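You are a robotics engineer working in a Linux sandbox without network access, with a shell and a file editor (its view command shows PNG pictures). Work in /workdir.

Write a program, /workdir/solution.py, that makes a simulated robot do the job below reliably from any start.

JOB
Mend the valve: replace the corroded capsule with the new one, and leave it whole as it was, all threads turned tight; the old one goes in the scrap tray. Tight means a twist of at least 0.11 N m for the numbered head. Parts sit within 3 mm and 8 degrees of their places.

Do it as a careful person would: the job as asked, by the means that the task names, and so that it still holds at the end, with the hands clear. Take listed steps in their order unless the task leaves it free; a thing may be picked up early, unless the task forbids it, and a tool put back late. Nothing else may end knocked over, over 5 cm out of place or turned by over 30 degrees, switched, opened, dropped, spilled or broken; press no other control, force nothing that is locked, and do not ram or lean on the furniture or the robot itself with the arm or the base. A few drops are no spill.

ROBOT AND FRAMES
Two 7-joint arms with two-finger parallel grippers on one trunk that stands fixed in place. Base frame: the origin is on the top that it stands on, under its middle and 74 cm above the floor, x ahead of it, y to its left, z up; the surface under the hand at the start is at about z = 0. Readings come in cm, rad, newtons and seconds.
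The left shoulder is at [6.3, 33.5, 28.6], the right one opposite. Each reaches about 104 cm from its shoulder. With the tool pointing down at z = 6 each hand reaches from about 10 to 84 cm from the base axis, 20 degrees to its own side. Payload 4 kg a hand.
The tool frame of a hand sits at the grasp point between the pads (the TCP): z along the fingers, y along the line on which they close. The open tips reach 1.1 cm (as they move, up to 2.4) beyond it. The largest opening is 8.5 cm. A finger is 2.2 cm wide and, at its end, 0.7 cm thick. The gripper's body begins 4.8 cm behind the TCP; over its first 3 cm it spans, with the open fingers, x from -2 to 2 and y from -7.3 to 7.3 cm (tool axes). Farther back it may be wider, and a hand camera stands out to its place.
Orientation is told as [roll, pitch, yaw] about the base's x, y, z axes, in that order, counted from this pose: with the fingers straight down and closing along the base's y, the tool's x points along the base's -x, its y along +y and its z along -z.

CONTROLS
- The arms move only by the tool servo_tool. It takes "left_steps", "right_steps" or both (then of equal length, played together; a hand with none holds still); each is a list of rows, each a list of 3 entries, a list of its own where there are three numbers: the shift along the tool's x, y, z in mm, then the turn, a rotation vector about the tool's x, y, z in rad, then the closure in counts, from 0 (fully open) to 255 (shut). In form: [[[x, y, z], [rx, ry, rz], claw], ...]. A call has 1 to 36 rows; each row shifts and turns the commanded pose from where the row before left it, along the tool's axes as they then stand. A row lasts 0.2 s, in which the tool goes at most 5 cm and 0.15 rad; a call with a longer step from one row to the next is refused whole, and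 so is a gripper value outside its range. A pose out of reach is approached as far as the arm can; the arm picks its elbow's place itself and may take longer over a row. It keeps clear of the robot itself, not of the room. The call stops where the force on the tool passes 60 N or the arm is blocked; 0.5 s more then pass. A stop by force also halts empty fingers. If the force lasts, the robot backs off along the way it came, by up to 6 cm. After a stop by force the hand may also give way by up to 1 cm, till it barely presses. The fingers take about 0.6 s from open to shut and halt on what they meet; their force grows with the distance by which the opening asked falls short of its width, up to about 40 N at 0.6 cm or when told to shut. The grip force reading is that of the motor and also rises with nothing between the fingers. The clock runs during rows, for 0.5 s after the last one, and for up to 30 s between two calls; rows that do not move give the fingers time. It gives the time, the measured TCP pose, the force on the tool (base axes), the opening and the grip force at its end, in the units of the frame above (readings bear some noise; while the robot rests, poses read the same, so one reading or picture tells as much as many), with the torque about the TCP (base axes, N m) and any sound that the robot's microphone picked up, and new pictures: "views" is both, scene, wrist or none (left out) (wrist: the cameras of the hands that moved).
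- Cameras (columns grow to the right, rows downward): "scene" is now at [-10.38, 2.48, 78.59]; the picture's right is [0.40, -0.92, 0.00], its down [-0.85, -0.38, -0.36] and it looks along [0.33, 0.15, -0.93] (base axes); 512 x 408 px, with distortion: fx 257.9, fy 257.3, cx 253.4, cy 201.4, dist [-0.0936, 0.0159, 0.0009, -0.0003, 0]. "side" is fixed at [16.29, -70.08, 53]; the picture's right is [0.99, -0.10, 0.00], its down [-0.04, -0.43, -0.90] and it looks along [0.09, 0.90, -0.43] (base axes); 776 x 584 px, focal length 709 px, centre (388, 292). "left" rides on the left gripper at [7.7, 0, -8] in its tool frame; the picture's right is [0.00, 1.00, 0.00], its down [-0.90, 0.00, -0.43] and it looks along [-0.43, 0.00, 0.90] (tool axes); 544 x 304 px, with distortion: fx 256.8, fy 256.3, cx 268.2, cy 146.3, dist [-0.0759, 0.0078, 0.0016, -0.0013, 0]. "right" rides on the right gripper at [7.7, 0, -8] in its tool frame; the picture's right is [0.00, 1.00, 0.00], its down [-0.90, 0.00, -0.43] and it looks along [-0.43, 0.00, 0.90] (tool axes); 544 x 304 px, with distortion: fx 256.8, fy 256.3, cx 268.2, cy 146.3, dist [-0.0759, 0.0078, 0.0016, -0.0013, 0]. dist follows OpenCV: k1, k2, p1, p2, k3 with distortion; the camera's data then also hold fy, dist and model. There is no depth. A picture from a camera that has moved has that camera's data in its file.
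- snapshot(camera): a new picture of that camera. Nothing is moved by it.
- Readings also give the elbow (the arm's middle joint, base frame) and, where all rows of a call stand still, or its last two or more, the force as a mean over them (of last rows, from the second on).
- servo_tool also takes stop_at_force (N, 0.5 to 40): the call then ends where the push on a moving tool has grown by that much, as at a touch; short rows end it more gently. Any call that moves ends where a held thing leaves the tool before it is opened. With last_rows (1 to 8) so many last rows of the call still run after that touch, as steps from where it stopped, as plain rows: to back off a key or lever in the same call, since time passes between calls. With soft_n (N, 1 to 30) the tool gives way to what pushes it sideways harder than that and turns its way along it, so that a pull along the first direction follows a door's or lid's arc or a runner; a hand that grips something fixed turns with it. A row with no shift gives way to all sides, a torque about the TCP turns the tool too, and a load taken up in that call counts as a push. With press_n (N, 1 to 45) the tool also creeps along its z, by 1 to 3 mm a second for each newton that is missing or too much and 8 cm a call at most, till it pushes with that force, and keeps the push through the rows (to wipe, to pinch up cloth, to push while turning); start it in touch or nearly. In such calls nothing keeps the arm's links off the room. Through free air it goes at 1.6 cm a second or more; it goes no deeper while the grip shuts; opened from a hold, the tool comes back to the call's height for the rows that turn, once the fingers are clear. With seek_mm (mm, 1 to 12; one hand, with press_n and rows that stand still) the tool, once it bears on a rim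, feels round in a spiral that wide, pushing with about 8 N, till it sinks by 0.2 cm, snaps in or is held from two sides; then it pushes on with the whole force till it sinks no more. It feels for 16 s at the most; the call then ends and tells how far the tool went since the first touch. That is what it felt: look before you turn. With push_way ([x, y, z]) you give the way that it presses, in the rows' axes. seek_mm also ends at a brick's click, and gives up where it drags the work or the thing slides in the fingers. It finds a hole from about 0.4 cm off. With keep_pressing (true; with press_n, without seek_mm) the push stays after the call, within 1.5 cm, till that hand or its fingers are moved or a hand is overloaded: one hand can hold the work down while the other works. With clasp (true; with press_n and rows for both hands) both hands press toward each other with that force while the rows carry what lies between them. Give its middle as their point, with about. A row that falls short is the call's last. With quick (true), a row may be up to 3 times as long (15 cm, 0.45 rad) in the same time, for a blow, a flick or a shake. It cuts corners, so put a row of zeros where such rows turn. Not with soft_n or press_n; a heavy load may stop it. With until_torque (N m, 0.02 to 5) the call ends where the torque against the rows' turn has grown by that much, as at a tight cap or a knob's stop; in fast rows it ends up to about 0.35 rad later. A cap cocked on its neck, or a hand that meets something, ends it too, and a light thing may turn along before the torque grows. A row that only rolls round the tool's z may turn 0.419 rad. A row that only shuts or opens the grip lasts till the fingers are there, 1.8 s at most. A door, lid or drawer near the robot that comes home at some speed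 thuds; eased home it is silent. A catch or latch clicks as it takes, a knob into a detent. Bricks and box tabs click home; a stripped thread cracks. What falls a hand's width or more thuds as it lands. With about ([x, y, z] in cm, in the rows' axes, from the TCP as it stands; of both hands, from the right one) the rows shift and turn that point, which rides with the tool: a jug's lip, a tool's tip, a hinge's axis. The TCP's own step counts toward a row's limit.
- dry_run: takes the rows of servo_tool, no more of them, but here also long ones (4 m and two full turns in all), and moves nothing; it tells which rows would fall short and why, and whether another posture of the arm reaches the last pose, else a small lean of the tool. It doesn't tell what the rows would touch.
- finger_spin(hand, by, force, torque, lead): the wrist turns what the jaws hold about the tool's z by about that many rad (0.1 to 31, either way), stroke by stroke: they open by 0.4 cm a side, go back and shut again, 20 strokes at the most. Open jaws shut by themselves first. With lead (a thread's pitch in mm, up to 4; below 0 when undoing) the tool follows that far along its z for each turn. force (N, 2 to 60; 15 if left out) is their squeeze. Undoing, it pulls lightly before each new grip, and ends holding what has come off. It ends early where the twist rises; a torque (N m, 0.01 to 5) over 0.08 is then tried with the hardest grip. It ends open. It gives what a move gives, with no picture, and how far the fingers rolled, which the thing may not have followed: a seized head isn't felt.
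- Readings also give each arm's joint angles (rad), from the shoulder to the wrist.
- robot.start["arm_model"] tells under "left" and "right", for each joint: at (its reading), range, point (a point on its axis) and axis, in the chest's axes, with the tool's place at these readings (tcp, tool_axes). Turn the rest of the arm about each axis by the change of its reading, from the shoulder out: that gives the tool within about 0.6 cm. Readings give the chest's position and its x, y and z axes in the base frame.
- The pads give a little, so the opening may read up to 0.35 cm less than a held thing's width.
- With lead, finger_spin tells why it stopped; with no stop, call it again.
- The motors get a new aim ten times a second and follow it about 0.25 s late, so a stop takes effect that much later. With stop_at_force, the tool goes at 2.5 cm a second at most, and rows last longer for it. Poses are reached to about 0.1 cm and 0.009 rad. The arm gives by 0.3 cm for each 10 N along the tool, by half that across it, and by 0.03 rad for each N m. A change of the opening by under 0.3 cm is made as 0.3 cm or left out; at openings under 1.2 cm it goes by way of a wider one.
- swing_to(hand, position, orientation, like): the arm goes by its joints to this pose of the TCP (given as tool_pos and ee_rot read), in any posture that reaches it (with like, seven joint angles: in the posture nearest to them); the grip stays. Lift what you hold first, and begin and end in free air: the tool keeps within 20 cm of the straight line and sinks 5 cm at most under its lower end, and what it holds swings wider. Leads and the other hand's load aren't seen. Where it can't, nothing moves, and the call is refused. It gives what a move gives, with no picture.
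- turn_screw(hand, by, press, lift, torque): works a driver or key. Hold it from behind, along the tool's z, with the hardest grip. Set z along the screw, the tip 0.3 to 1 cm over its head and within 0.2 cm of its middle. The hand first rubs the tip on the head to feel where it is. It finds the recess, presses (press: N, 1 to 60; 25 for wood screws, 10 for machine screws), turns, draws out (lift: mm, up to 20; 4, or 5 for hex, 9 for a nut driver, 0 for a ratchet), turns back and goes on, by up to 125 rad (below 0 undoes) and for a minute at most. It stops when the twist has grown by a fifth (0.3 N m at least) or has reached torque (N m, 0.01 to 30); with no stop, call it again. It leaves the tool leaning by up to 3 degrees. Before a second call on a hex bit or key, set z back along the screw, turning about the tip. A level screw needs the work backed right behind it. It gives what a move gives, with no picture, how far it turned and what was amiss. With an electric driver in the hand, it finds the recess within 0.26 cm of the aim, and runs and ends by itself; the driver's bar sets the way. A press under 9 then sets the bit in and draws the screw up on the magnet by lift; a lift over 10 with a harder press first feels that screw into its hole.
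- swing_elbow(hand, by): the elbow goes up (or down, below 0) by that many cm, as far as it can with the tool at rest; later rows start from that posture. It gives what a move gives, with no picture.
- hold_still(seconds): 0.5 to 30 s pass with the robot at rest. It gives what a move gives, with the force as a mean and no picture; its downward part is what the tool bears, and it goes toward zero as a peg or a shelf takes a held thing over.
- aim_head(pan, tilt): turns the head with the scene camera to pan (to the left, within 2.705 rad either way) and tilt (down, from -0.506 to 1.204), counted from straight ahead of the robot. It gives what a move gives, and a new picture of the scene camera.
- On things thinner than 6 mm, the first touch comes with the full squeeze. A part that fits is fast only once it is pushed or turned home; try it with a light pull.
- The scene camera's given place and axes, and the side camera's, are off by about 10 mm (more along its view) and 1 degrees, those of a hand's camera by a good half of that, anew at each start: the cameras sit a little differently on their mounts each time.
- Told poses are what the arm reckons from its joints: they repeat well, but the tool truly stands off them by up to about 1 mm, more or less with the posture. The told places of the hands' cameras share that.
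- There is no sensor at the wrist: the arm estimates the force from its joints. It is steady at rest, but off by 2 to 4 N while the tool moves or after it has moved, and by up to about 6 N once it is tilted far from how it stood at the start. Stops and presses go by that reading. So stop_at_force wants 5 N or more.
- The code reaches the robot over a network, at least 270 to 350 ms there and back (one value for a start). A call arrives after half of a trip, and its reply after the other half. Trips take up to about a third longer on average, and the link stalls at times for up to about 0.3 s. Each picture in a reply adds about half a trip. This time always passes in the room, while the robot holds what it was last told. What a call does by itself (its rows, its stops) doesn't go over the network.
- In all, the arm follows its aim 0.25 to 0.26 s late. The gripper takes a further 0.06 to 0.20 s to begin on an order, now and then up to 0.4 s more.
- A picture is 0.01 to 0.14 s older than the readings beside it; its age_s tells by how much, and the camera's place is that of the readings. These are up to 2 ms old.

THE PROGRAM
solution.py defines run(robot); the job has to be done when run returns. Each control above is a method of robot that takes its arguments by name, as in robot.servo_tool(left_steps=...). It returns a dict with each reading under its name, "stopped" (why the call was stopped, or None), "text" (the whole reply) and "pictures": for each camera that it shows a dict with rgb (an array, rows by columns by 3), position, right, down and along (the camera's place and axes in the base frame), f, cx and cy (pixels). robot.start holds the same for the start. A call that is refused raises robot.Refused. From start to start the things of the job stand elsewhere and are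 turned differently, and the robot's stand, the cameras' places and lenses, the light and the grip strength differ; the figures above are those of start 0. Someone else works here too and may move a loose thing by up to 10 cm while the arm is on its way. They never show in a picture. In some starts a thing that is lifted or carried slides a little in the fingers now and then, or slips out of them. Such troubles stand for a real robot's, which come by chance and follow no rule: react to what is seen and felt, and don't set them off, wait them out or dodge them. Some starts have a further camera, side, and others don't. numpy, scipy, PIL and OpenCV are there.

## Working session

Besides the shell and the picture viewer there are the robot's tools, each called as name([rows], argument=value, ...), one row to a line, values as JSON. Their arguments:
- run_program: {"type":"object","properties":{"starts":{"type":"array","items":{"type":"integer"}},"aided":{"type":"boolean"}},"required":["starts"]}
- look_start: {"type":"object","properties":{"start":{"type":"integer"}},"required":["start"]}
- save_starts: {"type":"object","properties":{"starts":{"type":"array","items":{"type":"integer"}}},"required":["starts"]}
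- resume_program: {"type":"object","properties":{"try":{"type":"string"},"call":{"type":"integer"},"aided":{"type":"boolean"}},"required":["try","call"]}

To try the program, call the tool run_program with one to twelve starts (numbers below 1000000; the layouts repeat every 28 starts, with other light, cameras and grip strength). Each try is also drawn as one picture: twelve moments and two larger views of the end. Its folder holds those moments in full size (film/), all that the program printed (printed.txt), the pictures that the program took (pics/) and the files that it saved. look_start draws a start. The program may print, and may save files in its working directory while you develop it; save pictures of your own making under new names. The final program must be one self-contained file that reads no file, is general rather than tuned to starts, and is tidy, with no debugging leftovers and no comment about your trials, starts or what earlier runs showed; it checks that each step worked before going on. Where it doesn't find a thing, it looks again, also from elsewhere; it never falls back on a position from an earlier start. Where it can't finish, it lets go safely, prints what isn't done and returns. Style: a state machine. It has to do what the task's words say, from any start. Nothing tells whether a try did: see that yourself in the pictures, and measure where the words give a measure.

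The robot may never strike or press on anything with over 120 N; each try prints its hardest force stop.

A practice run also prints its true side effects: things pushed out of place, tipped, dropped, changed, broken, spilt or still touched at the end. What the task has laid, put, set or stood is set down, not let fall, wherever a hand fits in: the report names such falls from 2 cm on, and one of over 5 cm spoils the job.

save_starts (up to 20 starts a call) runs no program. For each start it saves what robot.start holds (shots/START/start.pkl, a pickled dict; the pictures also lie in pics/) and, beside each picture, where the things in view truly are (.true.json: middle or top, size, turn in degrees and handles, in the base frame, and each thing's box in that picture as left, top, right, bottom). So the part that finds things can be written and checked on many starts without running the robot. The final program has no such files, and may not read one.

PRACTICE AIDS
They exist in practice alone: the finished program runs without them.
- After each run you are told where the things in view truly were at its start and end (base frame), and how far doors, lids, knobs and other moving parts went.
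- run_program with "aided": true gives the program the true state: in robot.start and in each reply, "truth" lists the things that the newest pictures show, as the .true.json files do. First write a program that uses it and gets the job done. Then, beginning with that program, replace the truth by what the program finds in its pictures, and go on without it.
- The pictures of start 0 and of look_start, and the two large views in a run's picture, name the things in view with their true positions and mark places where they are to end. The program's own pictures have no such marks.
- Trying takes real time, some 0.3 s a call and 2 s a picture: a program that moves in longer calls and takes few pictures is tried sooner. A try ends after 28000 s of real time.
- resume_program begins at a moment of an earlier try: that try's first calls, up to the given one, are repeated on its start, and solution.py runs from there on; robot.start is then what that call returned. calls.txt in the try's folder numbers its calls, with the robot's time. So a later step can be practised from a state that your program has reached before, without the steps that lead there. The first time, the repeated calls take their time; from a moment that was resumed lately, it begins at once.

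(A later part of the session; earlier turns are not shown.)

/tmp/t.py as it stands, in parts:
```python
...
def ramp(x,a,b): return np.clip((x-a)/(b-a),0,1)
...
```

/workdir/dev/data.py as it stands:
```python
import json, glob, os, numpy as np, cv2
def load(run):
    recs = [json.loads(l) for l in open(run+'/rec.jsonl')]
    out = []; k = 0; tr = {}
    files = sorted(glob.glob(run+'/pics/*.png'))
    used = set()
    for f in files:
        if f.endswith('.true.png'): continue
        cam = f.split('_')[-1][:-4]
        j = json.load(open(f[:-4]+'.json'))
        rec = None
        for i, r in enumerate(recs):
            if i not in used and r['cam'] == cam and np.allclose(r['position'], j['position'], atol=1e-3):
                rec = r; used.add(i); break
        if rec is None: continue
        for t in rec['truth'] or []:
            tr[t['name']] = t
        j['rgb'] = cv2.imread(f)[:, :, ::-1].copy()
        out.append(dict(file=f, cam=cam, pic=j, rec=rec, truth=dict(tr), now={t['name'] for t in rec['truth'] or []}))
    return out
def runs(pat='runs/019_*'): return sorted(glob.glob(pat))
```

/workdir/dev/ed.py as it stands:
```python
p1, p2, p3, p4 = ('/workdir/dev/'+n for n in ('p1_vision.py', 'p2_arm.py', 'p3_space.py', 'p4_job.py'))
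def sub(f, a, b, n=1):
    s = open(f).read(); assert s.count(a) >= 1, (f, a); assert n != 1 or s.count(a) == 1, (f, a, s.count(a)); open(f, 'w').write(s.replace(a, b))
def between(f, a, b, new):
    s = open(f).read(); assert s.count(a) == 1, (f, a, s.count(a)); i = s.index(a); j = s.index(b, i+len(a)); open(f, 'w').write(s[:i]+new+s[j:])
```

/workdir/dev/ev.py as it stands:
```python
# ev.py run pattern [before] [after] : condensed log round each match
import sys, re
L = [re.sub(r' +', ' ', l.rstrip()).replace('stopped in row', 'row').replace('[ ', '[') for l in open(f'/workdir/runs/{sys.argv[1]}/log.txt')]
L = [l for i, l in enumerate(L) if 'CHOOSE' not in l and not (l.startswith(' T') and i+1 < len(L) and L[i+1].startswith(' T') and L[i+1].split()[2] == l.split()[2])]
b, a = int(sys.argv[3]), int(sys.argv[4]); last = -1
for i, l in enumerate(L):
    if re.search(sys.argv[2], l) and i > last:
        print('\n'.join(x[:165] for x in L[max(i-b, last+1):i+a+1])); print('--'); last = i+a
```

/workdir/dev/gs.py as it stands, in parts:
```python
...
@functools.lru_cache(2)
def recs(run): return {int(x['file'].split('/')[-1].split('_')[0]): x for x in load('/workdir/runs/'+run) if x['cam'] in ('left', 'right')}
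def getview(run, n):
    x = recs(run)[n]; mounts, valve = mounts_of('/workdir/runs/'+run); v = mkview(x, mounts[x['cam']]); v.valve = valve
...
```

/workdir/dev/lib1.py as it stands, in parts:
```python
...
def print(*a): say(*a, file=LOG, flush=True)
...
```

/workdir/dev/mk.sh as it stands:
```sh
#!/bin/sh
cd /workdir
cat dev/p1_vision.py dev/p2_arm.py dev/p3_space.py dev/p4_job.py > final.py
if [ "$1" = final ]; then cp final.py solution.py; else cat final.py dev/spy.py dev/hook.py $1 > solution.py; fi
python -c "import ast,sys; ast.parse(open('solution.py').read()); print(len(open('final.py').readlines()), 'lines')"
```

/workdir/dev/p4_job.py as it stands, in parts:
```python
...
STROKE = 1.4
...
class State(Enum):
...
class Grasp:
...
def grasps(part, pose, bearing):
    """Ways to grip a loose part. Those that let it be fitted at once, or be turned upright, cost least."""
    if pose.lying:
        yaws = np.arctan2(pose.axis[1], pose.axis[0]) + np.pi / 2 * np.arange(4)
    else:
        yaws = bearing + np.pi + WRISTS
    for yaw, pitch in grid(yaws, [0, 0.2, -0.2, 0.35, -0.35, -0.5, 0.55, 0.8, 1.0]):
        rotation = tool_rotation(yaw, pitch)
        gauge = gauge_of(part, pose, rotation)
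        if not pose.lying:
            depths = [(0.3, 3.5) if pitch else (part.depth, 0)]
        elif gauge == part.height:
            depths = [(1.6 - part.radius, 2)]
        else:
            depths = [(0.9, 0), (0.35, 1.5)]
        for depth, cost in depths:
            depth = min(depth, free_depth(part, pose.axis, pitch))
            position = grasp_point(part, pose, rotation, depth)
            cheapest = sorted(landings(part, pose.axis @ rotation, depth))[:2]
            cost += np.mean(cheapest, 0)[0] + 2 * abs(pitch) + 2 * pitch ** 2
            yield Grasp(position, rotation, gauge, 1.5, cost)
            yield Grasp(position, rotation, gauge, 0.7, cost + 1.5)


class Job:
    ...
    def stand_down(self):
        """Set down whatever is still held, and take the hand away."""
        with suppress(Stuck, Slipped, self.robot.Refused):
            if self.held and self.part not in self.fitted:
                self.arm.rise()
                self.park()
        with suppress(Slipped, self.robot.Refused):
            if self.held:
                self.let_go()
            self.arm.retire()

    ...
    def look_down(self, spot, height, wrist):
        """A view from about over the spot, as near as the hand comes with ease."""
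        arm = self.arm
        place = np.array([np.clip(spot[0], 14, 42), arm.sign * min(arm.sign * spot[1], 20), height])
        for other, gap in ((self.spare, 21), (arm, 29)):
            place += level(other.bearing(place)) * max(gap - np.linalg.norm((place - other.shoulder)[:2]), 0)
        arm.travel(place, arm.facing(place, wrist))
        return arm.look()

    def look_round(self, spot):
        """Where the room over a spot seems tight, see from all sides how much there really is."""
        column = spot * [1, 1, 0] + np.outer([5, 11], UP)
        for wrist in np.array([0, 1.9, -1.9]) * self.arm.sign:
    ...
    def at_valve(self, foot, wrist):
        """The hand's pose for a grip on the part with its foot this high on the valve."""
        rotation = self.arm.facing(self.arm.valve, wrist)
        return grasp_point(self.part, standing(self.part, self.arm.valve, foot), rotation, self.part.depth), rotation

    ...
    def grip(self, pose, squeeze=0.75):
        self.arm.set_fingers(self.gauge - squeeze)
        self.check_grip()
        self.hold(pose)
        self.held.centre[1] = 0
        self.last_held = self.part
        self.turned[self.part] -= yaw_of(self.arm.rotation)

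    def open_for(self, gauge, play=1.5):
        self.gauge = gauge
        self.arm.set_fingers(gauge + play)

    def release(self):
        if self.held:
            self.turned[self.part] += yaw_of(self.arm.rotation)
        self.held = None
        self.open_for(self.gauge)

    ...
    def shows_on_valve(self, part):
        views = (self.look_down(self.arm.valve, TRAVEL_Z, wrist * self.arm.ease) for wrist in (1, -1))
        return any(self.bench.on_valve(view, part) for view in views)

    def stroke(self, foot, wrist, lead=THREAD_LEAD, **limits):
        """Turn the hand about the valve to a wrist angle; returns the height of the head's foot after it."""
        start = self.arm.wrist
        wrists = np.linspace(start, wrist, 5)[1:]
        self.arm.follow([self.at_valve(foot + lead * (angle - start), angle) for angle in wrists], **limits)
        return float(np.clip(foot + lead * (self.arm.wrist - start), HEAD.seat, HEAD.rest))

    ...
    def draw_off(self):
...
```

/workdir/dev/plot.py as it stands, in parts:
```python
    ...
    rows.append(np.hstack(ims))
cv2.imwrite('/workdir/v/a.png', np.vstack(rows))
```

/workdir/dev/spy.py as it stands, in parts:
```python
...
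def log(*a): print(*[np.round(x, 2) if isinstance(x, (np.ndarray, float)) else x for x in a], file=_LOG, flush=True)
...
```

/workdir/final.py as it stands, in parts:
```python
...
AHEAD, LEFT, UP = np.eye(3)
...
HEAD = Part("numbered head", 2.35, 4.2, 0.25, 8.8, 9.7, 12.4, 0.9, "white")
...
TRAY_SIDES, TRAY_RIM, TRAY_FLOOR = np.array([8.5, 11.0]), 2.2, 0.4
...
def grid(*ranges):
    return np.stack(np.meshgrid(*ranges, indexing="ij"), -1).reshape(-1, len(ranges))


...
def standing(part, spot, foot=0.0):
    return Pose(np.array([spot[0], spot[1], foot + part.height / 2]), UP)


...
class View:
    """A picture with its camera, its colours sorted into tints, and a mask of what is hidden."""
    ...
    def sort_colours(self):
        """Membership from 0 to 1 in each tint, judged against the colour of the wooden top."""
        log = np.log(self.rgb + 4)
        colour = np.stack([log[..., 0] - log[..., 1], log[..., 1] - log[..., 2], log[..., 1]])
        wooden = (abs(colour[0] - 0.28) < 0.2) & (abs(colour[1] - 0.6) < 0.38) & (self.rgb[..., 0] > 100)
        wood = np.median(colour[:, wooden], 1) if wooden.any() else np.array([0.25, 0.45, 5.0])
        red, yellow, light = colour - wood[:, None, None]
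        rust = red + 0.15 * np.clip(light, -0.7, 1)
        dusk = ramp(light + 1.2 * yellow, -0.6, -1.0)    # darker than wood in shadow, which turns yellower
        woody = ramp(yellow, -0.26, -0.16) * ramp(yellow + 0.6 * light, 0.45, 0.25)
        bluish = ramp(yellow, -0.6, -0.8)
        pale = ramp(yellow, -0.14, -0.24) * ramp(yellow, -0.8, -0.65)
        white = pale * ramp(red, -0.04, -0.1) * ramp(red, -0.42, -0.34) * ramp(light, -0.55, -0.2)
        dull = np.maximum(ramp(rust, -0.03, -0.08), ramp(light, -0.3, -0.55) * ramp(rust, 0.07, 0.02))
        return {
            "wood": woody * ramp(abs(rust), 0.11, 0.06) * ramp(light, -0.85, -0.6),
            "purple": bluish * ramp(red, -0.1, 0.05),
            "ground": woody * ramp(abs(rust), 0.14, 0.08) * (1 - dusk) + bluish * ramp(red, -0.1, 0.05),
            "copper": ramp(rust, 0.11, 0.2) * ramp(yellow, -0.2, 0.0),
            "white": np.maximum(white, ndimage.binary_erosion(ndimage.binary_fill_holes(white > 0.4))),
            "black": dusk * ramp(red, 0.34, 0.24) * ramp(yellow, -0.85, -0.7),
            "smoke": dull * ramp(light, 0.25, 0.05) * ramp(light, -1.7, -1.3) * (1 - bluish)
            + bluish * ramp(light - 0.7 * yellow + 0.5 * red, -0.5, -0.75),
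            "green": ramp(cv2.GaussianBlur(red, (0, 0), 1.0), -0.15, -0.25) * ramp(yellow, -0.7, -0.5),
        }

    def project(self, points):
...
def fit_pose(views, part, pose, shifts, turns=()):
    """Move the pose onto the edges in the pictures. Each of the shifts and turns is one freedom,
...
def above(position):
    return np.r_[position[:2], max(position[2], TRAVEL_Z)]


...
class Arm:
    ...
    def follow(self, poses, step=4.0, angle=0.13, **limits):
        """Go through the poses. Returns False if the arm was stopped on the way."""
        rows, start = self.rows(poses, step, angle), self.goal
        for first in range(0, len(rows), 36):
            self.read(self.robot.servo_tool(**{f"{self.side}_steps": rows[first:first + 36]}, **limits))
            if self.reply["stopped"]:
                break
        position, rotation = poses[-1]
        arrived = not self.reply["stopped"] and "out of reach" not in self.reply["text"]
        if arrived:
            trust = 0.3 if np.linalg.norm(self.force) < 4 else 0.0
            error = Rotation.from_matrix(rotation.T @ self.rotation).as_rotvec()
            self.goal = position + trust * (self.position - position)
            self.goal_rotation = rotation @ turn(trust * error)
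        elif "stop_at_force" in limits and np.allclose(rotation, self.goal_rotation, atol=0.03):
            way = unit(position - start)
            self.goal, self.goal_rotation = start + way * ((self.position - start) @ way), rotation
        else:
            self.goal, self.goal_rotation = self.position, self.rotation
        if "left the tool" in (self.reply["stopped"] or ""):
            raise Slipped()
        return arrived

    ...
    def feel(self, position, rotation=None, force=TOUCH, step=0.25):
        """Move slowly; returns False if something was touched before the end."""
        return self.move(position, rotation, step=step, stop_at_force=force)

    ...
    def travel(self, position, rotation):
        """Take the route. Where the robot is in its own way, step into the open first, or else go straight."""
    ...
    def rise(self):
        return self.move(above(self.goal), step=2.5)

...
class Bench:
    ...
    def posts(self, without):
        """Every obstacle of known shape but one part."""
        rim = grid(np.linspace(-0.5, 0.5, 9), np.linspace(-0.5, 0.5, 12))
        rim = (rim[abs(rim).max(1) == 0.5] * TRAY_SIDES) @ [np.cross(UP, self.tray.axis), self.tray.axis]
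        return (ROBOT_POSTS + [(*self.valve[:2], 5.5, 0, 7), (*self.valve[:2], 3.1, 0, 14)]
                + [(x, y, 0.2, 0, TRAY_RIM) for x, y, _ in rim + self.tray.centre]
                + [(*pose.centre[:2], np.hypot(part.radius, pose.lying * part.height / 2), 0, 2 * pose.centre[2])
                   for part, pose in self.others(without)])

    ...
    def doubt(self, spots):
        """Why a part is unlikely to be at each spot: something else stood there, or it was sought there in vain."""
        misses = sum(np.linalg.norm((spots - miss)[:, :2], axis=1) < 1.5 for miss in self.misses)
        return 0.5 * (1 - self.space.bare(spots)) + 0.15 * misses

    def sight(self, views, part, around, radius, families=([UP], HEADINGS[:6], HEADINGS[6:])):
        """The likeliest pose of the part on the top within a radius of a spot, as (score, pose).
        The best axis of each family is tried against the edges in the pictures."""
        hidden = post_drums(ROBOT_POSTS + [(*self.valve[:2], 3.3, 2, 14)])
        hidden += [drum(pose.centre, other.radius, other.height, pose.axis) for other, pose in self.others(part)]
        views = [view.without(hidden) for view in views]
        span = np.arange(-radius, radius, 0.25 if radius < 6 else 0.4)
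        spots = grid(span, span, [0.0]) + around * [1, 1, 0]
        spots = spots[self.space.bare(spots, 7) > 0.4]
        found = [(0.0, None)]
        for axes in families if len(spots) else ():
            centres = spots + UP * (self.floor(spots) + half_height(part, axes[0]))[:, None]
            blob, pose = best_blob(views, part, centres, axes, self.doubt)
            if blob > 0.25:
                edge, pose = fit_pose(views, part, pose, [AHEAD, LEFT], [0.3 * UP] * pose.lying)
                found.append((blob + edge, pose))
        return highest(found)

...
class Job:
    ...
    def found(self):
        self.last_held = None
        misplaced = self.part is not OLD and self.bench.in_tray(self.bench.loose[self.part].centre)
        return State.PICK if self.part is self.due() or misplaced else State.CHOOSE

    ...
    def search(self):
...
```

```bash
cd /workdir && python - <<'E'
import re,glob
for f in sorted(glob.glob('runs/0[23]*/log.txt')):
    L=[re.sub(' +',' ',l.rstrip()).replace('[ ','[') for l in open(f)]
    st=''
    for i,l in enumerate(L):
        if l.startswith('=='): st=l
        if 'left the tool' in l:
            part=st.split()[3] if len(st.split())>3 else ''
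            part={'new':'capsule'}.get(part,part)
            T=[x for x in L[i:i+14] if re.match(r' T \d+ '+part,x)]
            m=re.search(r'(\[.*?\]).*row (\d+)',l)
            print(f.split('/')[1],st.split()[2:4],m.group(1) if m else l[:80],'row',m and m.group(2),'->',T[-1].split(' ',3)[3] if T else None)
E
python dev/ev.py 031_start12 "PICK new" 3 14 | grep -v "on_valve\|out of reach" | sed -n 18,75p
```

```text
020_start22 [] [23.1, 3.77, 16.41] row 1 -> None
023_start0 ['PICK', 'numbered'] [34.96, 13.88, 21.9] row 7 -> numbered head [28.0, -6.6, 2.3] -126.0 92
026_start18 ['PARK', 'pressure'] [17.0, -3.99, 11.76] row 22 -> None
026_start18 ['PARK', 'pressure'] [14.87, -10.14, 21.93] row 9 -> pressure cup [19.8, -4.7, 0.9] 85.0 180
026_start21 ['PARK', 'numbered'] [13.16, -12.88, 21.97] row 21 -> numbered head [29.8, -18.9, 2.3] -130.0 92
029_start9 ['TAKE', 'corroded'] [18.44, 5.59, 15.02] row 10 -> corroded capsule [14.1, -5.5, 2.0] 39.0 0
029_start9 ['PARK', 'pressure'] [32.53, 10.21, 15.04] row 15 -> pressure cup [43.6, -3.6, 1.4] 84.0 89
029_start9 ['PARK', 'numbered'] [18.31, 22.98, 21.95] row 10 -> numbered head [16.9, 22.6, 2.1] -2.0 180
031_start12 ['PICK', 'new'] [14.58, 19.01, 9.54] row 8 -> capsule [13.2, 20.9, 4.0] 41.0 90
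031_start12 ['PARK', 'new'] [17.01, 21.02, 19.64] row 5 -> capsule [17.6, 21.0, 3.9] 78.0 90
031_start12 ['PICK', 'new'] [17.89, 20.93, 16.16] row 22 -> capsule [13.2, 21.5, 1.0] 80.0 90
031_start12 ['PARK', 'tamper'] [10.62, 15.41, 21.79] row 18 -> tamper guard [17.3, 1.6, 2.8] -152.0 90
031_start16 ['PARK', 'tamper'] [35.02, -0.05, 8.16] row 29 -> tamper guard [35.1, -0.1, 3.0] -107.0 0
031_start16 ['PICK', 'pressure'] [10.04, 15.99, 21.66] row 33 -> pressure cup [13.4, 11.5, 4.4] -76.0 90
 sight new 3 15 1.7 [14.57 19.07 1. -0.65 0.76 0. ] err [0.07 0.07 0. ] tilt 90
== 315 SEARCH new capsule right 823.0
 sight new 3 15 1.7 [14.61 19.07 1. -0.65 0.76 0. ] err [0.11 0.07 0. ] tilt 90
== 321 PICK new capsule right 837.3
 plan -0.1 [14.61 19.07 2.78 -0.71 0. 0.69 3.2 1.5 11.1 1.56] call 322
 sight new 1 4 1.82 [14.59 19.05 1. -0.64 0.77 0. ] err [0.09 0.05 -0. ] tilt 90
 T 330 capsule [14.5, 19.1, 1.0] 40.0 90
 held [0.05 0. 1.75] [0.02 -1. -0. ] err [0.03 0.09 0. ]
 T 333 capsule [13.2, 20.9, 1.0] 40.0 90
 # 333 r 863.9 [14.58, 19.01, 9.54] [0.004, 0.0, -2.438] F [1.3, -0.5, 0.7] Mz -0.15 w 2.48 row 8 (right hand): the held thing left the tool
== 333 RECOVER new capsule right 863.9
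 release [14.62 19.03 6.19] twist 0.01 wrist -0.71
== 341 FIND new capsule right 880.0
== 341 SEARCH new capsule right 880.0
 sight new 3 15 1.73 [13.26 20.88 1. -0.66 0.76 0. ] err [0.06 -0.02 0. ] tilt 90
== 347 PICK new capsule right 896.4
--
== 371 FIND new capsule right 950.8
== 371 SEARCH new capsule right 950.8
 sight new 3 15 1.77 [17.02 21.12 1. -0.98 0.2 0. ] err [0.02 0.02 0. ] tilt 90
== 377 PICK new capsule right 967.0
 plan -0.1 [17.38 21.05 2.83 -1.57 -0.2 0.73 2. 1.5 3.44 2.18] call 378
 sight new 1 4 1.81 [16.95 21.13 1. -0.98 0.19 0. ] err [-0.05 0.03 -0. ] tilt 90
 T 387 capsule [17.0, 21.1, 1.0] 78.0 90
 held [-0.03 0. 2.01] [-0.98 0.01 0.2 ] err [-0.07 -0.04 0.01]
 T 390 capsule [13.2, 21.6, 1.0] 80.0 90
 # 390 r 1002.1 [17.89, 20.93, 16.16] [-0.002, -0.201, 2.939] F [-1.2, -1.7, 1.1] Mz -0.12 w 0.97 row 22 (right hand): the held thing left the tool ['heard: thud']
== 390 RECOVER new capsule right 1002.1
 release [17.47 21.02 12.61] twist 0.01 wrist -1.56
== 398 FIND new capsule right 1019.2
== 398 SEARCH new capsule right 1019.2
 SW 404 swing_elbow r 1037.7 [19.95, 17.55, 22.0] [17.88, -12.1, 63.09] [1.077, 0.613, -0.391, 1.337, 0.234, 1.236, 1.93]
 sight new 3 15 1.82 [13.28 21.58 1. -0.99 0.17 0. ] err [0.08 -0.02 0. ] tilt 90
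--
== 405 PICK new capsule right 1037.7
 plan -0.1 [13.96 21.47 2.89 -1.6 -0.35 0.71 2. 1.5 3.34 1.54] call 406
 sight new 1 4 1.78 [13.14 21.62 1. -0.99 0.16 0. ] err [-0.06 0.02 0. ] tilt 90
 T 415 capsule [13.2, 21.5, 1.0] 80.0 90
 held [-0.01 0. 2.1 ] [-0.94 0. 0.34] err [-0.07 -0.07 0.02]
 T 418 capsule [14.2, 21.4, 20.1] 80.0 90
== 418 PARK new capsule right 1075.3
 T 419 capsule [14.2, 21.4, 20.0] 80.0 90
 plan -0.5 [34.63 -18.28 2.93 -1.85 1. 0.77 2. 1.5 5.75 1.44] call 420
 T 421 capsule [34.9, -20.2, 20.8] 45.0 170
 held [0. -0. 2.09] [-0.94 0. 0.34] err [-0.02 -0.02 -0.14]
 T 423 capsule [34.9, -20.2, 2.8] 45.0 170
 POSTURE 423 r [34.54, -18.33, 4.0] [-0.003, 1.003, 1.777] [8.19, 6.1, 44.01] [1.534, 1.185, 0.773, 1.798, 0.016, 1.061, -2.262]
 T 424 capsule [34.9, -20.2, 2.3] 45.0 170
 POSTURE 424 r [34.52, -18.35, 3.53] [-0.003, 1.003, 1.777] [8.2, 6.21, 43.72] [1.532, 1.194, 0.77, 1.796, 0.012, 1.056, -2.265]
--
== 429 SEARCH new capsule right 1099.5
 SW 430 swing_elbow r 1102.2 [34.18, -16.68, 21.96] [13.41, -7.11, 60.91] [1.312, 0.689, 0.375, 1.728, 0.457, 1.515, -2.501]
 sight new 3 15 1.8 [34.85 -19.87 1.6 0. 0. 1. ] err [0.05 0.03 0. ] tilt 180
== 436 PICK new capsule right 1117.1
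 plan -0.1 [34.85 -19.87 4.16 0.8 0. 0.33 2. 1.5 0.16 5.43] call 437
 sight new 1 4 1.97 [34.89 -19.94 1.6 0. 0. 1. ] err [0.09 -0.04 0. ] tilt 180
 T 445 capsule [34.8, -19.8, 1.6] 45.0 180
 held [0.01 -0. 2.51] [0. 0. -1.] err [-0.12 0.1 0. ]
```

```bash
cd /workdir && python dev/ev.py 031_start17 "PICK pressure" 1 9 | grep -v "on_valve\|out of reach" | sed -n 10,75p; python dev/ev.py 031_start12 "PICK corr" 1 7 | grep -v "on_valve\|out of reach" | head -30
```

```text
 DROP pressure cup [27.25 -9.56 22.2 ]
== 242 RECOVER pressure cup left 639.5
--
 sight pressure 3 30 1.26 [20.52 -14.58 1.25 0. 0. 1. ] err [0.02 0.32 -0.55] tilt 89
== 274 PICK pressure cup left 713.5
 plan -0.1 [20.52 -14.58 3.01 0. 0. 0.64 2.8 1.5 0.12 0.89] call 275
 sight pressure 1 4 0.51 [20.51 -14.64 1.25 0. 0. 1. ] err [0.01 0.26 -0.55] tilt 89
 T 283 pressure cup [20.5, -14.9, 1.8] -9.0 90
== 283 RECOVER pressure cup left 736.3
 T 284 pressure cup [20.5, -14.8, 1.8] -9.0 90
 T 285 corroded capsule [20.0, -12.8, 2.0] -65.0 0
 # 285 l 739.6 [20.47, -14.63, 3.08] [-0.002, 0.0, 1.86] F [2.5, -1.0, 1.4] Mz 0.02 w 3.18 row 3 (left hand): TOUCH
 T 286 pressure cup [20.5, -14.8, 1.8] -8.0 89
--
 sight pressure 3 15 1.33 [20.5 -14.76 1.8 0.17 0.99 0. ] err [-0. 0.04 -0. ] tilt 89
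== 301 PICK pressure cup left 777.0
 plan -0.1 [20.45 -15.06 3.28 -0.45 -0.2 0.85 2.8 1.5 4.18 0.18] call 302
 sight pressure 1 4 0.63 [20.52 -14.75 1.8 -0.06 -1. 0. ] err [0.02 0.05 0. ] tilt 89
 T 309 corroded capsule [20.0, -12.9, 2.0] -65.0 0
 # 309 l 793.5 [20.42, -15.39, 4.59] [-0.005, -0.199, 1.401] F [0.4, -0.9, 0.7] Mz 0.06 w 4.37 row 14 (left hand): TOUCH
== 311 SEARCH pressure cup left 797.3
 sight pressure 3 15 1.23 [20.54 -14.78 1.8 0.16 0.99 0. ] err [0.04 0.02 -0. ] tilt 89
== 319 PICK pressure cup left 820.9
 plan -0.1 [20.46 -15.3 3.24 -0.44 -0.35 0.94 2.8 1.5 3.82 0.1 ] call 320
 sight pressure 1 4 0.35 [21.41 -13.55 1.8 -0.41 -0.91 0. ] err [0.91 1.25 -0. ] tilt 89
--
 sight pressure 3 15 1.22 [20.54 -14.79 1.8 0.15 0.99 0. ] err [0.04 0.01 -0. ] tilt 89
== 337 PICK pressure cup left 865.0
 plan -0.1 [20.46 -15.31 3.24 -0.43 -0.35 0.94 2.8 1.5 3.82 0.08] call 338
 sight pressure 1 4 0.45 [21.24 -12.42 1.8 -0.41 -0.91 0. ] err [0.74 2.38 -0. ] tilt 89
 # 345 l 881.9 [20.37, -16.02, 4.62] [-0.004, -0.302, 1.422] F [1.3, -1.4, 0.8] Mz 0.19 w 4.33 row 14 (left hand): TOUCH
 T 346 scrap tray [20.1, -13.0, 1.1] -75.0 0
== 347 SEARCH pressure cup left 885.3
 sight pressure 3 15 1.12 [20.5 -14.74 1.8 0.98 0.21 0. ] err [0. 0.06 -0. ] tilt 89
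 sight pressure 3 30 1.36 [20.53 -14.73 1.8 0.2 0.98 0. ] err [0.03 0.07 -0. ] tilt 89
== 363 PICK pressure cup right 934.6
 plan -0.1 [20.53 -14.73 3.31 0.45 0. 0.11 2.8 1.5 4.37 0.09] call 364
--
 sight pressure 3 15 1.27 [20.51 -14.77 1.8 0.23 0.97 0. ] err [0.01 0.03 -0. ] tilt 89
== 381 PICK pressure cup right 978.6
 plan -0.1 [20.51 -14.77 3.31 0.42 0. 0.11 2.8 1.5 4.37 0.03] call 382
 sight pressure 1 4 1.57 [20.48 -14.86 1.8 0.2 0.98 0. ] err [-0.02 -0.06 -0. ] tilt 89
 T 389 pressure cup [20.6, -14.8, 1.8] -8.0 89
 T 389 corroded capsule [20.0, -12.9, 2.0] -65.0 0
 # 389 r 995.5 [20.47, -14.94, 4.41] [0.0, -0.002, -1.801] F [1.2, -0.5, 0.8] Mz 0.1 w 4.29 row 14 (right hand): TOUCH
== 391 SEARCH pressure cup right 998.9
 sight pressure 3 15 1.24 [20.51 -14.79 1.8 0.23 0.97 0. ] err [-0.09 0.01 -0. ] tilt 89
== 399 PICK pressure cup right 1022.1
 plan -0.1 [20.51 -14.79 3.31 0.42 0. 0.11 2.8 1.5 4.37 0.03] call 400
--
 sight pressure 3 15 1.3 [20.56 -14.79 1.8 0.18 0.98 0. ] err [0.06 0.01 -0. ] tilt 89
== 419 PICK pressure cup left 1076.7
 plan -0.1 [20.46 -15.31 3.24 -0.46 -0.35 0.94 2.8 1.5 3.82 0.07] call 420
 sight pressure 1 4 0.39 [21.32 -13.66 1.8 -0.19 -0.98 0. ] err [0.82 1.14 -0. ] tilt 89
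 T 427 pressure cup [20.6, -14.8, 1.8] -8.0 89
 # 427 l 1093.3 [20.38, -15.77, 4.65] [0.0, -0.349, 1.391] F [0.5, 0.3, 2.8] Mz 0.24 w 4.33 row 13 (left hand): TOUCH
== 429 SEARCH pressure cup left 1096.7
 sight pressure 3 15 1.24 [20.57 -14.81 1.8 0.22 0.98 0. ] err [-0.03 -0.01 -0. ] tilt 89
== 437 PICK pressure cup left 1120.4
 plan -0.1 [20.46 -15.32 3.24 -0.5 -0.35 0.94 2.8 1.5 3.82 0.02] call 438
 sight pressure 1 4 0.47 [21.33 -13.56 1.8 -0.24 -0.97 0. ] err [0.73 1.24 -0. ] tilt 89
--
 sight pressure 3 15 1.2 [20.62 -14.77 1.8 0.15 0.99 0. ] err [0.02 0.03 -0. ] tilt 89
== 455 PICK pressure cup left 1164.5
 plan -0.1 [20.54 -15.29 3.24 -0.43 -0.35 0.94 2.8 1.5 3.82 0.12] call 456
 sight pressure 1 4 0.56 [21.16 -12.42 1.8 -0.38 -0.92 0. ] err [0.56 2.38 -0. ] tilt 89
 sight corroded 3 15 1.42 [28.95 -10.28 1.4 0.93 0.37 0. ] err [0.05 -0.08 0. ] tilt 90
== 182 PICK corroded capsule right 464.7
 plan -0.1 None call 182
 plan -0.1 None call 183
 plan -1.5 [28.95 -10.28 3.06 -1.67 0. 0.63 2. 1.5 0.12 -0.42] call 184
 sight corroded 1 4 1.71 [29.02 -10.23 1.4 0.92 0.39 0. ] err [0.12 -0.03 0. ] tilt 90
 T 191 scrap tray [27.2, -7.6, 1.1] -101.0 0
 # 191 l 493.2 [29.03, -10.33, 4.52] [-0.004, 0.002, 0.377] F [-0.9, -0.4, 3.6] Mz 0.06 w 3.56 row 11 (left hand): TOUCH
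== 193 SEARCH corroded capsule left 496.7
--
 sight corroded 3 15 1.45 [28.96 -10.3 1.4 0.91 0.41 0. ] err [0.06 -0.1 0. ] tilt 90
== 199 PICK corroded capsule left 510.9
 plan -0.1 None call 199
 plan -0.1 None call 200
 plan -1.5 [28.96 -10.3 3.06 -0.38 0. 0.31 2. 1.5 0.12 -0.43] call 201
 sight corroded 1 4 1.61 [28.98 -10.28 1.4 0.94 0.34 0. ] err [0.08 -0.08 0. ] tilt 90
 # 208 r 538.8 [28.92, -10.24, 4.49] [0.002, 0.002, -2.722] F [-1.0, 0.5, 2.8] Mz 0.0 w 3.56 row 10 (right hand): TOUCH
== 210 SEARCH corroded capsule right 542.2
 sight corroded 3 15 1.38 [28.97 -10.3 1.4 0.92 0.38 0. ] err [0.07 -0.1 0. ] tilt 90
--
== 216 PICK corroded capsule right 558.5
 plan -0.1 None call 216
 plan -0.1 None call 217
 plan -1.5 [28.97 -10.3 3.18 -0.09 0. 0.63 3.2 1.5 2.1 -0.37] call 218
 sight corroded 1 4 1.54 [29. -10.23 1.4 0.94 0.34 0. ] err [0.1 -0.03 0. ] tilt 90
 T 225 corroded capsule [29.0, -10.2, 1.4] -68.0 90
 # 225 l 586.9 [29.07, -10.21, 4.36] [0.0, -0.005, 1.963] F [-0.9, 0.6, 1.0] Mz 0.1 w 4.76 row 11 (left hand): TOUCH
== 227 SEARCH corroded capsule left 590.5
--
 sight corroded 3 15 1.42 [28.97 -10.32 1.4 0.91 0.41 0. ] err [-0.03 -0.12 0. ] tilt 90
```

```bash
cd /workdir/dev && python - <<'E'
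from replay import *
d=load('/workdir/runs/031_start17'); ims=[]
last=None
for x in d:
    t=x['truth'].get('pressure cup')
    if x['cam']=='scene' or x['cam']=='side' or 'pressure cup' not in x['now'] or t['centre'][1]>-10 or t['centre'][2]>4: continue
    v=View(x['pic']); c=np.array(t['centre'])
    if np.linalg.norm(c-v.origin)>22: continue
    px=v.project(c)
    im=cv2.resize(cv2.getRectSubPix(x['pic']['rgb'][:,:,::-1].copy(),(200,200),tuple(map(float,px))),(300,300),interpolation=cv2.INTER_CUBIC)
    cv2.putText(im,x['file'].split('/')[-1][:9],(2,14),0,.5,(0,255,0)); ims.append(im)
ims=ims[:8]; ims+=[ims[0]*0]*(8-len(ims))
cv2.imwrite('/workdir/v/a.png',np.vstack([np.hstack(ims[:4]),np.hstack(ims[4:])]))
E
```

```text
(no output)
```

View /workdir/v/a.png

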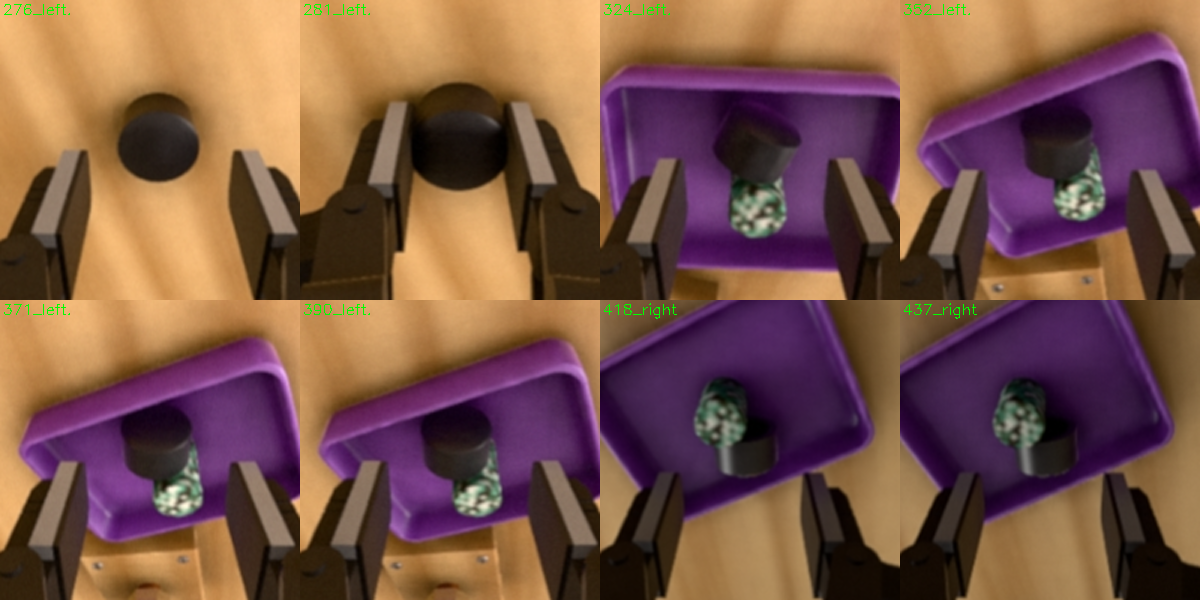

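```bash
cd /workdir && python - <<'E'
import json,glob
for f in glob.glob('shots/0/pics/*scene*.true.json'):
    j=json.load(open(f)); T=j if isinstance(j,list) else j.get('things',j)
    for t in T:
        if 'scrap' in t['name']: print(t)
E
cat > /tmp/e.py <<'E'
import sys; sys.path.insert(0, '/workdir/dev')
from ed import *
sub(p2, '''            if self.reply["stopped"]:
                break
        position, rotation = poses[-1]
        arrived = not self.reply["stopped"] and "out of reach" not in self.reply["text"]
''', '''            arrived = not self.reply["stopped"] and "out of reach" not in self.reply["text"]
            if not arrived:
                break
        position, rotation = poses[-1]
''')
sub(p1, '''        return {
            "wood"''', '''        glare = ramp(red - 0.4 * np.maximum(yellow, -0.3), 0.06, 0.11) * ramp(light, -0.4, -0.25)
        return {
            "wood"''')
sub(p1, '''"copper": ramp(rust, 0.11, 0.2) * ramp(yellow, -0.2, 0.0),''',
 '''"copper": np.maximum(ramp(rust, 0.11, 0.2) * ramp(yellow, -0.2, 0.0), glare * ramp(yellow, -0.35, -0.25)),''')
sub(p3, '''                edge, pose = fit_pose(views, part, pose, [AHEAD, LEFT], [0.3 * UP] * pose.lying)
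                found.append((blob + edge, pose))
''', '''                edge, fitted = fit_pose(views, part, pose, [AHEAD, LEFT], [0.3 * UP] * pose.lying)
                before, after = self.doubt(np.array([pose.centre, fitted.centre]))
                found.append((blob + edge - max(after - before, 0), fitted))
''')
E
python /tmp/e.py; sh dev/mk.sh; cat dev/t_multi.py; cat dev/gs.py
```

```text
{'name': 'scrap', 'top': [18.2, -3.4, 0.4], 'size': [7.9, 10.4], 'yaw': -100.0}
{'name': 'scrap tray', 'centre': [18.2, -3.4, 1.1], 'size': [8.5, 11.0, 2.2], 'yaw': -100.0, 'tilt': 0, 'foot_top_z': [0.0, 2.2], 'box': [290, 199, 330, 241]}
1419 lines
# single- and multi-view sights of loose parts against the truth
from gs import *
import itertools
@functools.lru_cache(2)
def bench_of(run):
    d, scene, views, mounts, valve = survey('/workdir/runs/'+run)
    b = Bench(); b.valve = valve; b.space.carve(scene, 17)
    for v in views: b.space.carve(v); b.tray = find_tray(v) or b.tray
    for x, y, radius, _, _ in ROBOT_POSTS + [(*valve[:2], 5.5, 0, 0)]: b.space.leave_out((x, y), radius + 2)
    b.upset = set(TN); return b
def others(b, v, part):
    b.loose = {}
    for o, name in TN.items():
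        t = v.x['truth'].get(name)
        if o is not part and t and t['centre'][2] < 4.5: b.loose[o] = true_pose(o, t)
    t = v.x['truth'].get('scrap tray')
def rep(s, p, centre, axis):
    if p is None: return ' none '
    ok = p.lying == (abs(axis[2]) < .5) and (abs(p.axis@axis) > .97 if p.lying else p.axis@axis > 0)
    return f'{s:.2f}{"" if ok else "X"}/{np.linalg.norm((p.centre-centre)[:2]):.1f}' + ('+-'[int(p.axis@axis < 0)] if p.lying else '')
if __name__ == '__main__':
  for (run, name, c, az), vs in GROUPS.items():
    part = PARTS[name]
    if (az > .9 and run[:3] != '027') or len(vs) < 3: continue
    b = bench_of(run)
    high = [x for x in vs if x[3][2] > 20 and np.linalg.norm((x[3]-x[1])[:2]) < 14 and abs(x[4][1]) < .1]
    if len(high) < 1: continue
    def spread(t): return min(abs(wrapped(a[4][0]-b[4][0])) for a, b in itertools.combinations(t, 2))
    trio = max(itertools.combinations(high[:25], 3), key=spread) if len(high) > 2 else high
    views = [getview(run, x[0]) for x in trio]; others(b, views[0], part); centre, axis = trio[0][1:3]
    t0 = time.time(); r = b.sight(views, part, centre, 13); t1 = time.time()-t0
    line = f'{run[:3]}_{run[9:]:3} {name[:5]} {az:4} sp {spread(trio) if len(trio) > 1 else 0:.1f} multi {rep(*r, centre, axis)} {t1:.1f}s single ' + ' '.join(rep(*b.sight([v], part, centre, 13), centre, axis) for v in views)
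    near = [x for x in vs if x[3][2] < 15 and np.linalg.norm((x[3]-x[1])[:2]) < 3][:2]
    line += ' near ' + ' '.join(rep(*b.sight([getview(run, x[0])], part, centre, 4, [[unit(axis*([1, 1, 0] if abs(axis[2]) < .5 else UP))]]), centre, axis) for x in near)
    print(line, flush=True)
from crop2 import *
import functools
GROUPS = pickle.load(open('/workdir/dev/groups.pkl', 'rb'))
PARTS = {p.name: p for p in TN}
@functools.lru_cache(2)
def recs(run): return {int(x['file'].split('/')[-1].split('_')[0]): x for x in load('/workdir/runs/'+run) if x['cam'] in ('left', 'right')}
def getview(run, n):
    x = recs(run)[n]; mounts, valve = mounts_of('/workdir/runs/'+run); v = mkview(x, mounts[x['cam']]); v.valve = valve
    return v
```

```bash
cd /workdir && cat > /tmp/t.py <<'E'
import pickle,glob,numpy as np,cv2
np.set_printoptions(precision=2,suppress=True,linewidth=200)
out=sum((pickle.load(open(f,'rb')) for f in glob.glob('/workdir/dev/cu0*.pkl')),[])
def ramp(x,a,b): return np.clip((x-a)/(b-a),0,1)
def old(A):
    red,yellow,light,R=A.T; rust=red+.15*np.clip(light,-.7,1); return ramp(rust,.11,.2)*ramp(yellow,-.2,0)
def new(A):
    red,yellow,light,R=A.T
    return np.maximum(old(A),ramp(red-.4*np.maximum(yellow,-.3),.06,.11)*ramp(light,-.4,-.25)*ramp(yellow,-.35,-.25))
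by={}
for o in out:
    ok=np.median(o[4][:,2])>-.35 and np.median(o[4][:,3])>200 or old(o[4]).mean()>.5
    if ok: by.setdefault(o[0].split('_')[1],[]).append((old(o[4]).mean(),new(o[4]).mean(),100*old(o[5]).mean(),100*new(o[5]).mean()))
for k,a in sorted(by.items()):
    a=np.array(a); print(k.ljust(8),len(a),'old',np.percentile(a[:,0],[0,10,50]),'new',np.percentile(a[:,1],[0,10,50]),'bg%',a[:,2:].mean(0),a[:,3].max().round(1))
E
python /tmp/t.py
```

```text
start0   84 old [0. 1. 1.] new [0. 1. 1.] bg% [0.22 0.28] 2.8
start1   55 old [1. 1. 1.] new [1. 1. 1.] bg% [0.19 0.25] 1.0
start10  52 old [0.54 1.   1.  ] new [0.54 1.   1.  ] bg% [1.25 1.32] 11.6
start11  39 old [0.07 1.   1.  ] new [0.45 1.   1.  ] bg% [0.12 0.18] 0.8
start12  53 old [0.   0.21 1.  ] new [0. 1. 1.] bg% [0.22 0.29] 1.5
start13  25 old [0.34 0.62 1.  ] new [0.99 1.   1.  ] bg% [0.69 0.74] 5.1
start14  7 old [1. 1. 1.] new [1. 1. 1.] bg% [0.13 0.2 ] 0.5
start15  58 old [0.   0.   0.28] new [0.   0.78 1.  ] bg% [0.42 0.6 ] 3.0
start16  54 old [0. 0. 1.] new [0.04 0.96 1.  ] bg% [0.26 0.35] 1.4
start17  40 old [1. 1. 1.] new [1. 1. 1.] bg% [0.99 1.05] 4.4
start18  27 old [0.31 0.98 1.  ] new [1. 1. 1.] bg% [0.37 0.41] 1.8
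start2   57 old [0.53 1.   1.  ] new [0.53 1.   1.  ] bg% [0.32 0.36] 2.6
start20  30 old [1. 1. 1.] new [1. 1. 1.] bg% [0.88 0.95] 3.8
start21  42 old [1. 1. 1.] new [1. 1. 1.] bg% [0.06 0.12] 0.5
start3   27 old [0.81 0.97 1.  ] new [0.81 1.   1.  ] bg% [0.3  0.37] 1.3
start4   12 old [0.02 0.66 1.  ] new [1. 1. 1.] bg% [0.93 0.97] 3.5
start5   12 old [1. 1. 1.] new [1. 1. 1.] bg% [1.25 1.31] 5.6
start6   49 old [0.   0.25 1.  ] new [0.99 1.   1.  ] bg% [0.11 0.2 ] 0.6
start7   18 old [0. 0. 1.] new [0.   0.77 1.  ] bg% [0.45 0.76] 1.8
start8   48 old [0. 0. 1.] new [0.   0.13 1.  ] bg% [0.12 0.16] 0.5
start9   50 old [0.   0.   0.68] new [0.36 0.85 1.  ] bg% [0.32 0.36] 1.3
```

```bash
cd /workdir && cat > /tmp/e.py <<'E'
import sys; sys.path.insert(0, '/workdir/dev')
from ed import *
sub(p3, '''        rim = grid(np.linspace(-0.5, 0.5, 9), np.linspace(-0.5, 0.5, 12))
        rim = (rim[abs(rim).max(1) == 0.5] * TRAY_SIDES) @ [np.cross(UP, self.tray.axis), self.tray.axis]
''', '''        rim = grid(np.linspace(-0.5, 0.5, 13), np.linspace(-0.5, 0.5, 16))
        rim = (rim[abs(rim).max(1) == 0.5] * (TRAY_SIDES - 0.4)) @ [np.cross(UP, self.tray.axis), self.tray.axis]
''')
sub(p3, "(x, y, 0.2, 0, TRAY_RIM)", "(x, y, 0.3, 0, TRAY_RIM)")
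sub(p4, '''        arm = self.arm
        self.open_for(2 * part.radius)
        position, rotation = self.at_valve(part.seat, -STROKE if part is HEAD else arm.ease)
        if not (arm.travel(above(position), rotation) and arm.feel(position, step=0.5)):
            return State.RECOVER
        self.grip(standing(part, arm.valve, part.seat))
        if part is HEAD:
            return State.UNSCREW
        return self.draw_off()
''', '''        if not self.grip_on_valve():
            return State.RECOVER
        return State.UNSCREW if part is HEAD else self.draw_off()
''')
sub(p4, '''    def stroke(self, foot''', '''    def grip_on_valve(self):
        """Grip the part in its seat. Returns False if the hand does not get there."""
        arm, part = self.arm, self.part
        self.open_for(2 * part.radius)
        position, rotation = self.at_valve(part.seat, -STROKE if part is HEAD else arm.ease)
        if not (arm.travel(above(position), rotation) and arm.feel(position, step=0.5)):
            return False
        self.grip(standing(part, arm.valve, part.seat))
        return True

    def stroke(self, foot''')
sub(p4, '''        self.arm.rise()
        if not self.shows_on_valve(self.part):
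            return State.RECOVER
        self.fitted.append(self.part)
''', '''        """See that the part is in its place, or else feel that it is."""
        self.arm.rise()
        if not self.shows_on_valve(self.part):
            if not self.grip_on_valve():
                return State.RECOVER
            self.release()
            self.arm.rise()
        self.fitted.append(self.part)
''')
sub(p4, '''            yield Grasp(position, rotation, gauge, 0.7, cost + 1.5)''', '''            yield Grasp(position, rotation, gauge, 0.7, cost + 1.0)''')
E
python /tmp/e.py; sh dev/mk.sh; grep -n "def release" -A8 dev/p4_job.py
```

```text
1427 lines
230:    def release(self):
231-        if self.held:
232-            self.turned[self.part] += yaw_of(self.arm.rotation)
233-        self.held = None
234-        self.open_for(self.gauge)
235-
236-    def let_go(self):
237-        """Open the fingers, but only once what is still between them bears on something."""
238-        if self.arm.width > self.arm.opening + 0.25:
```

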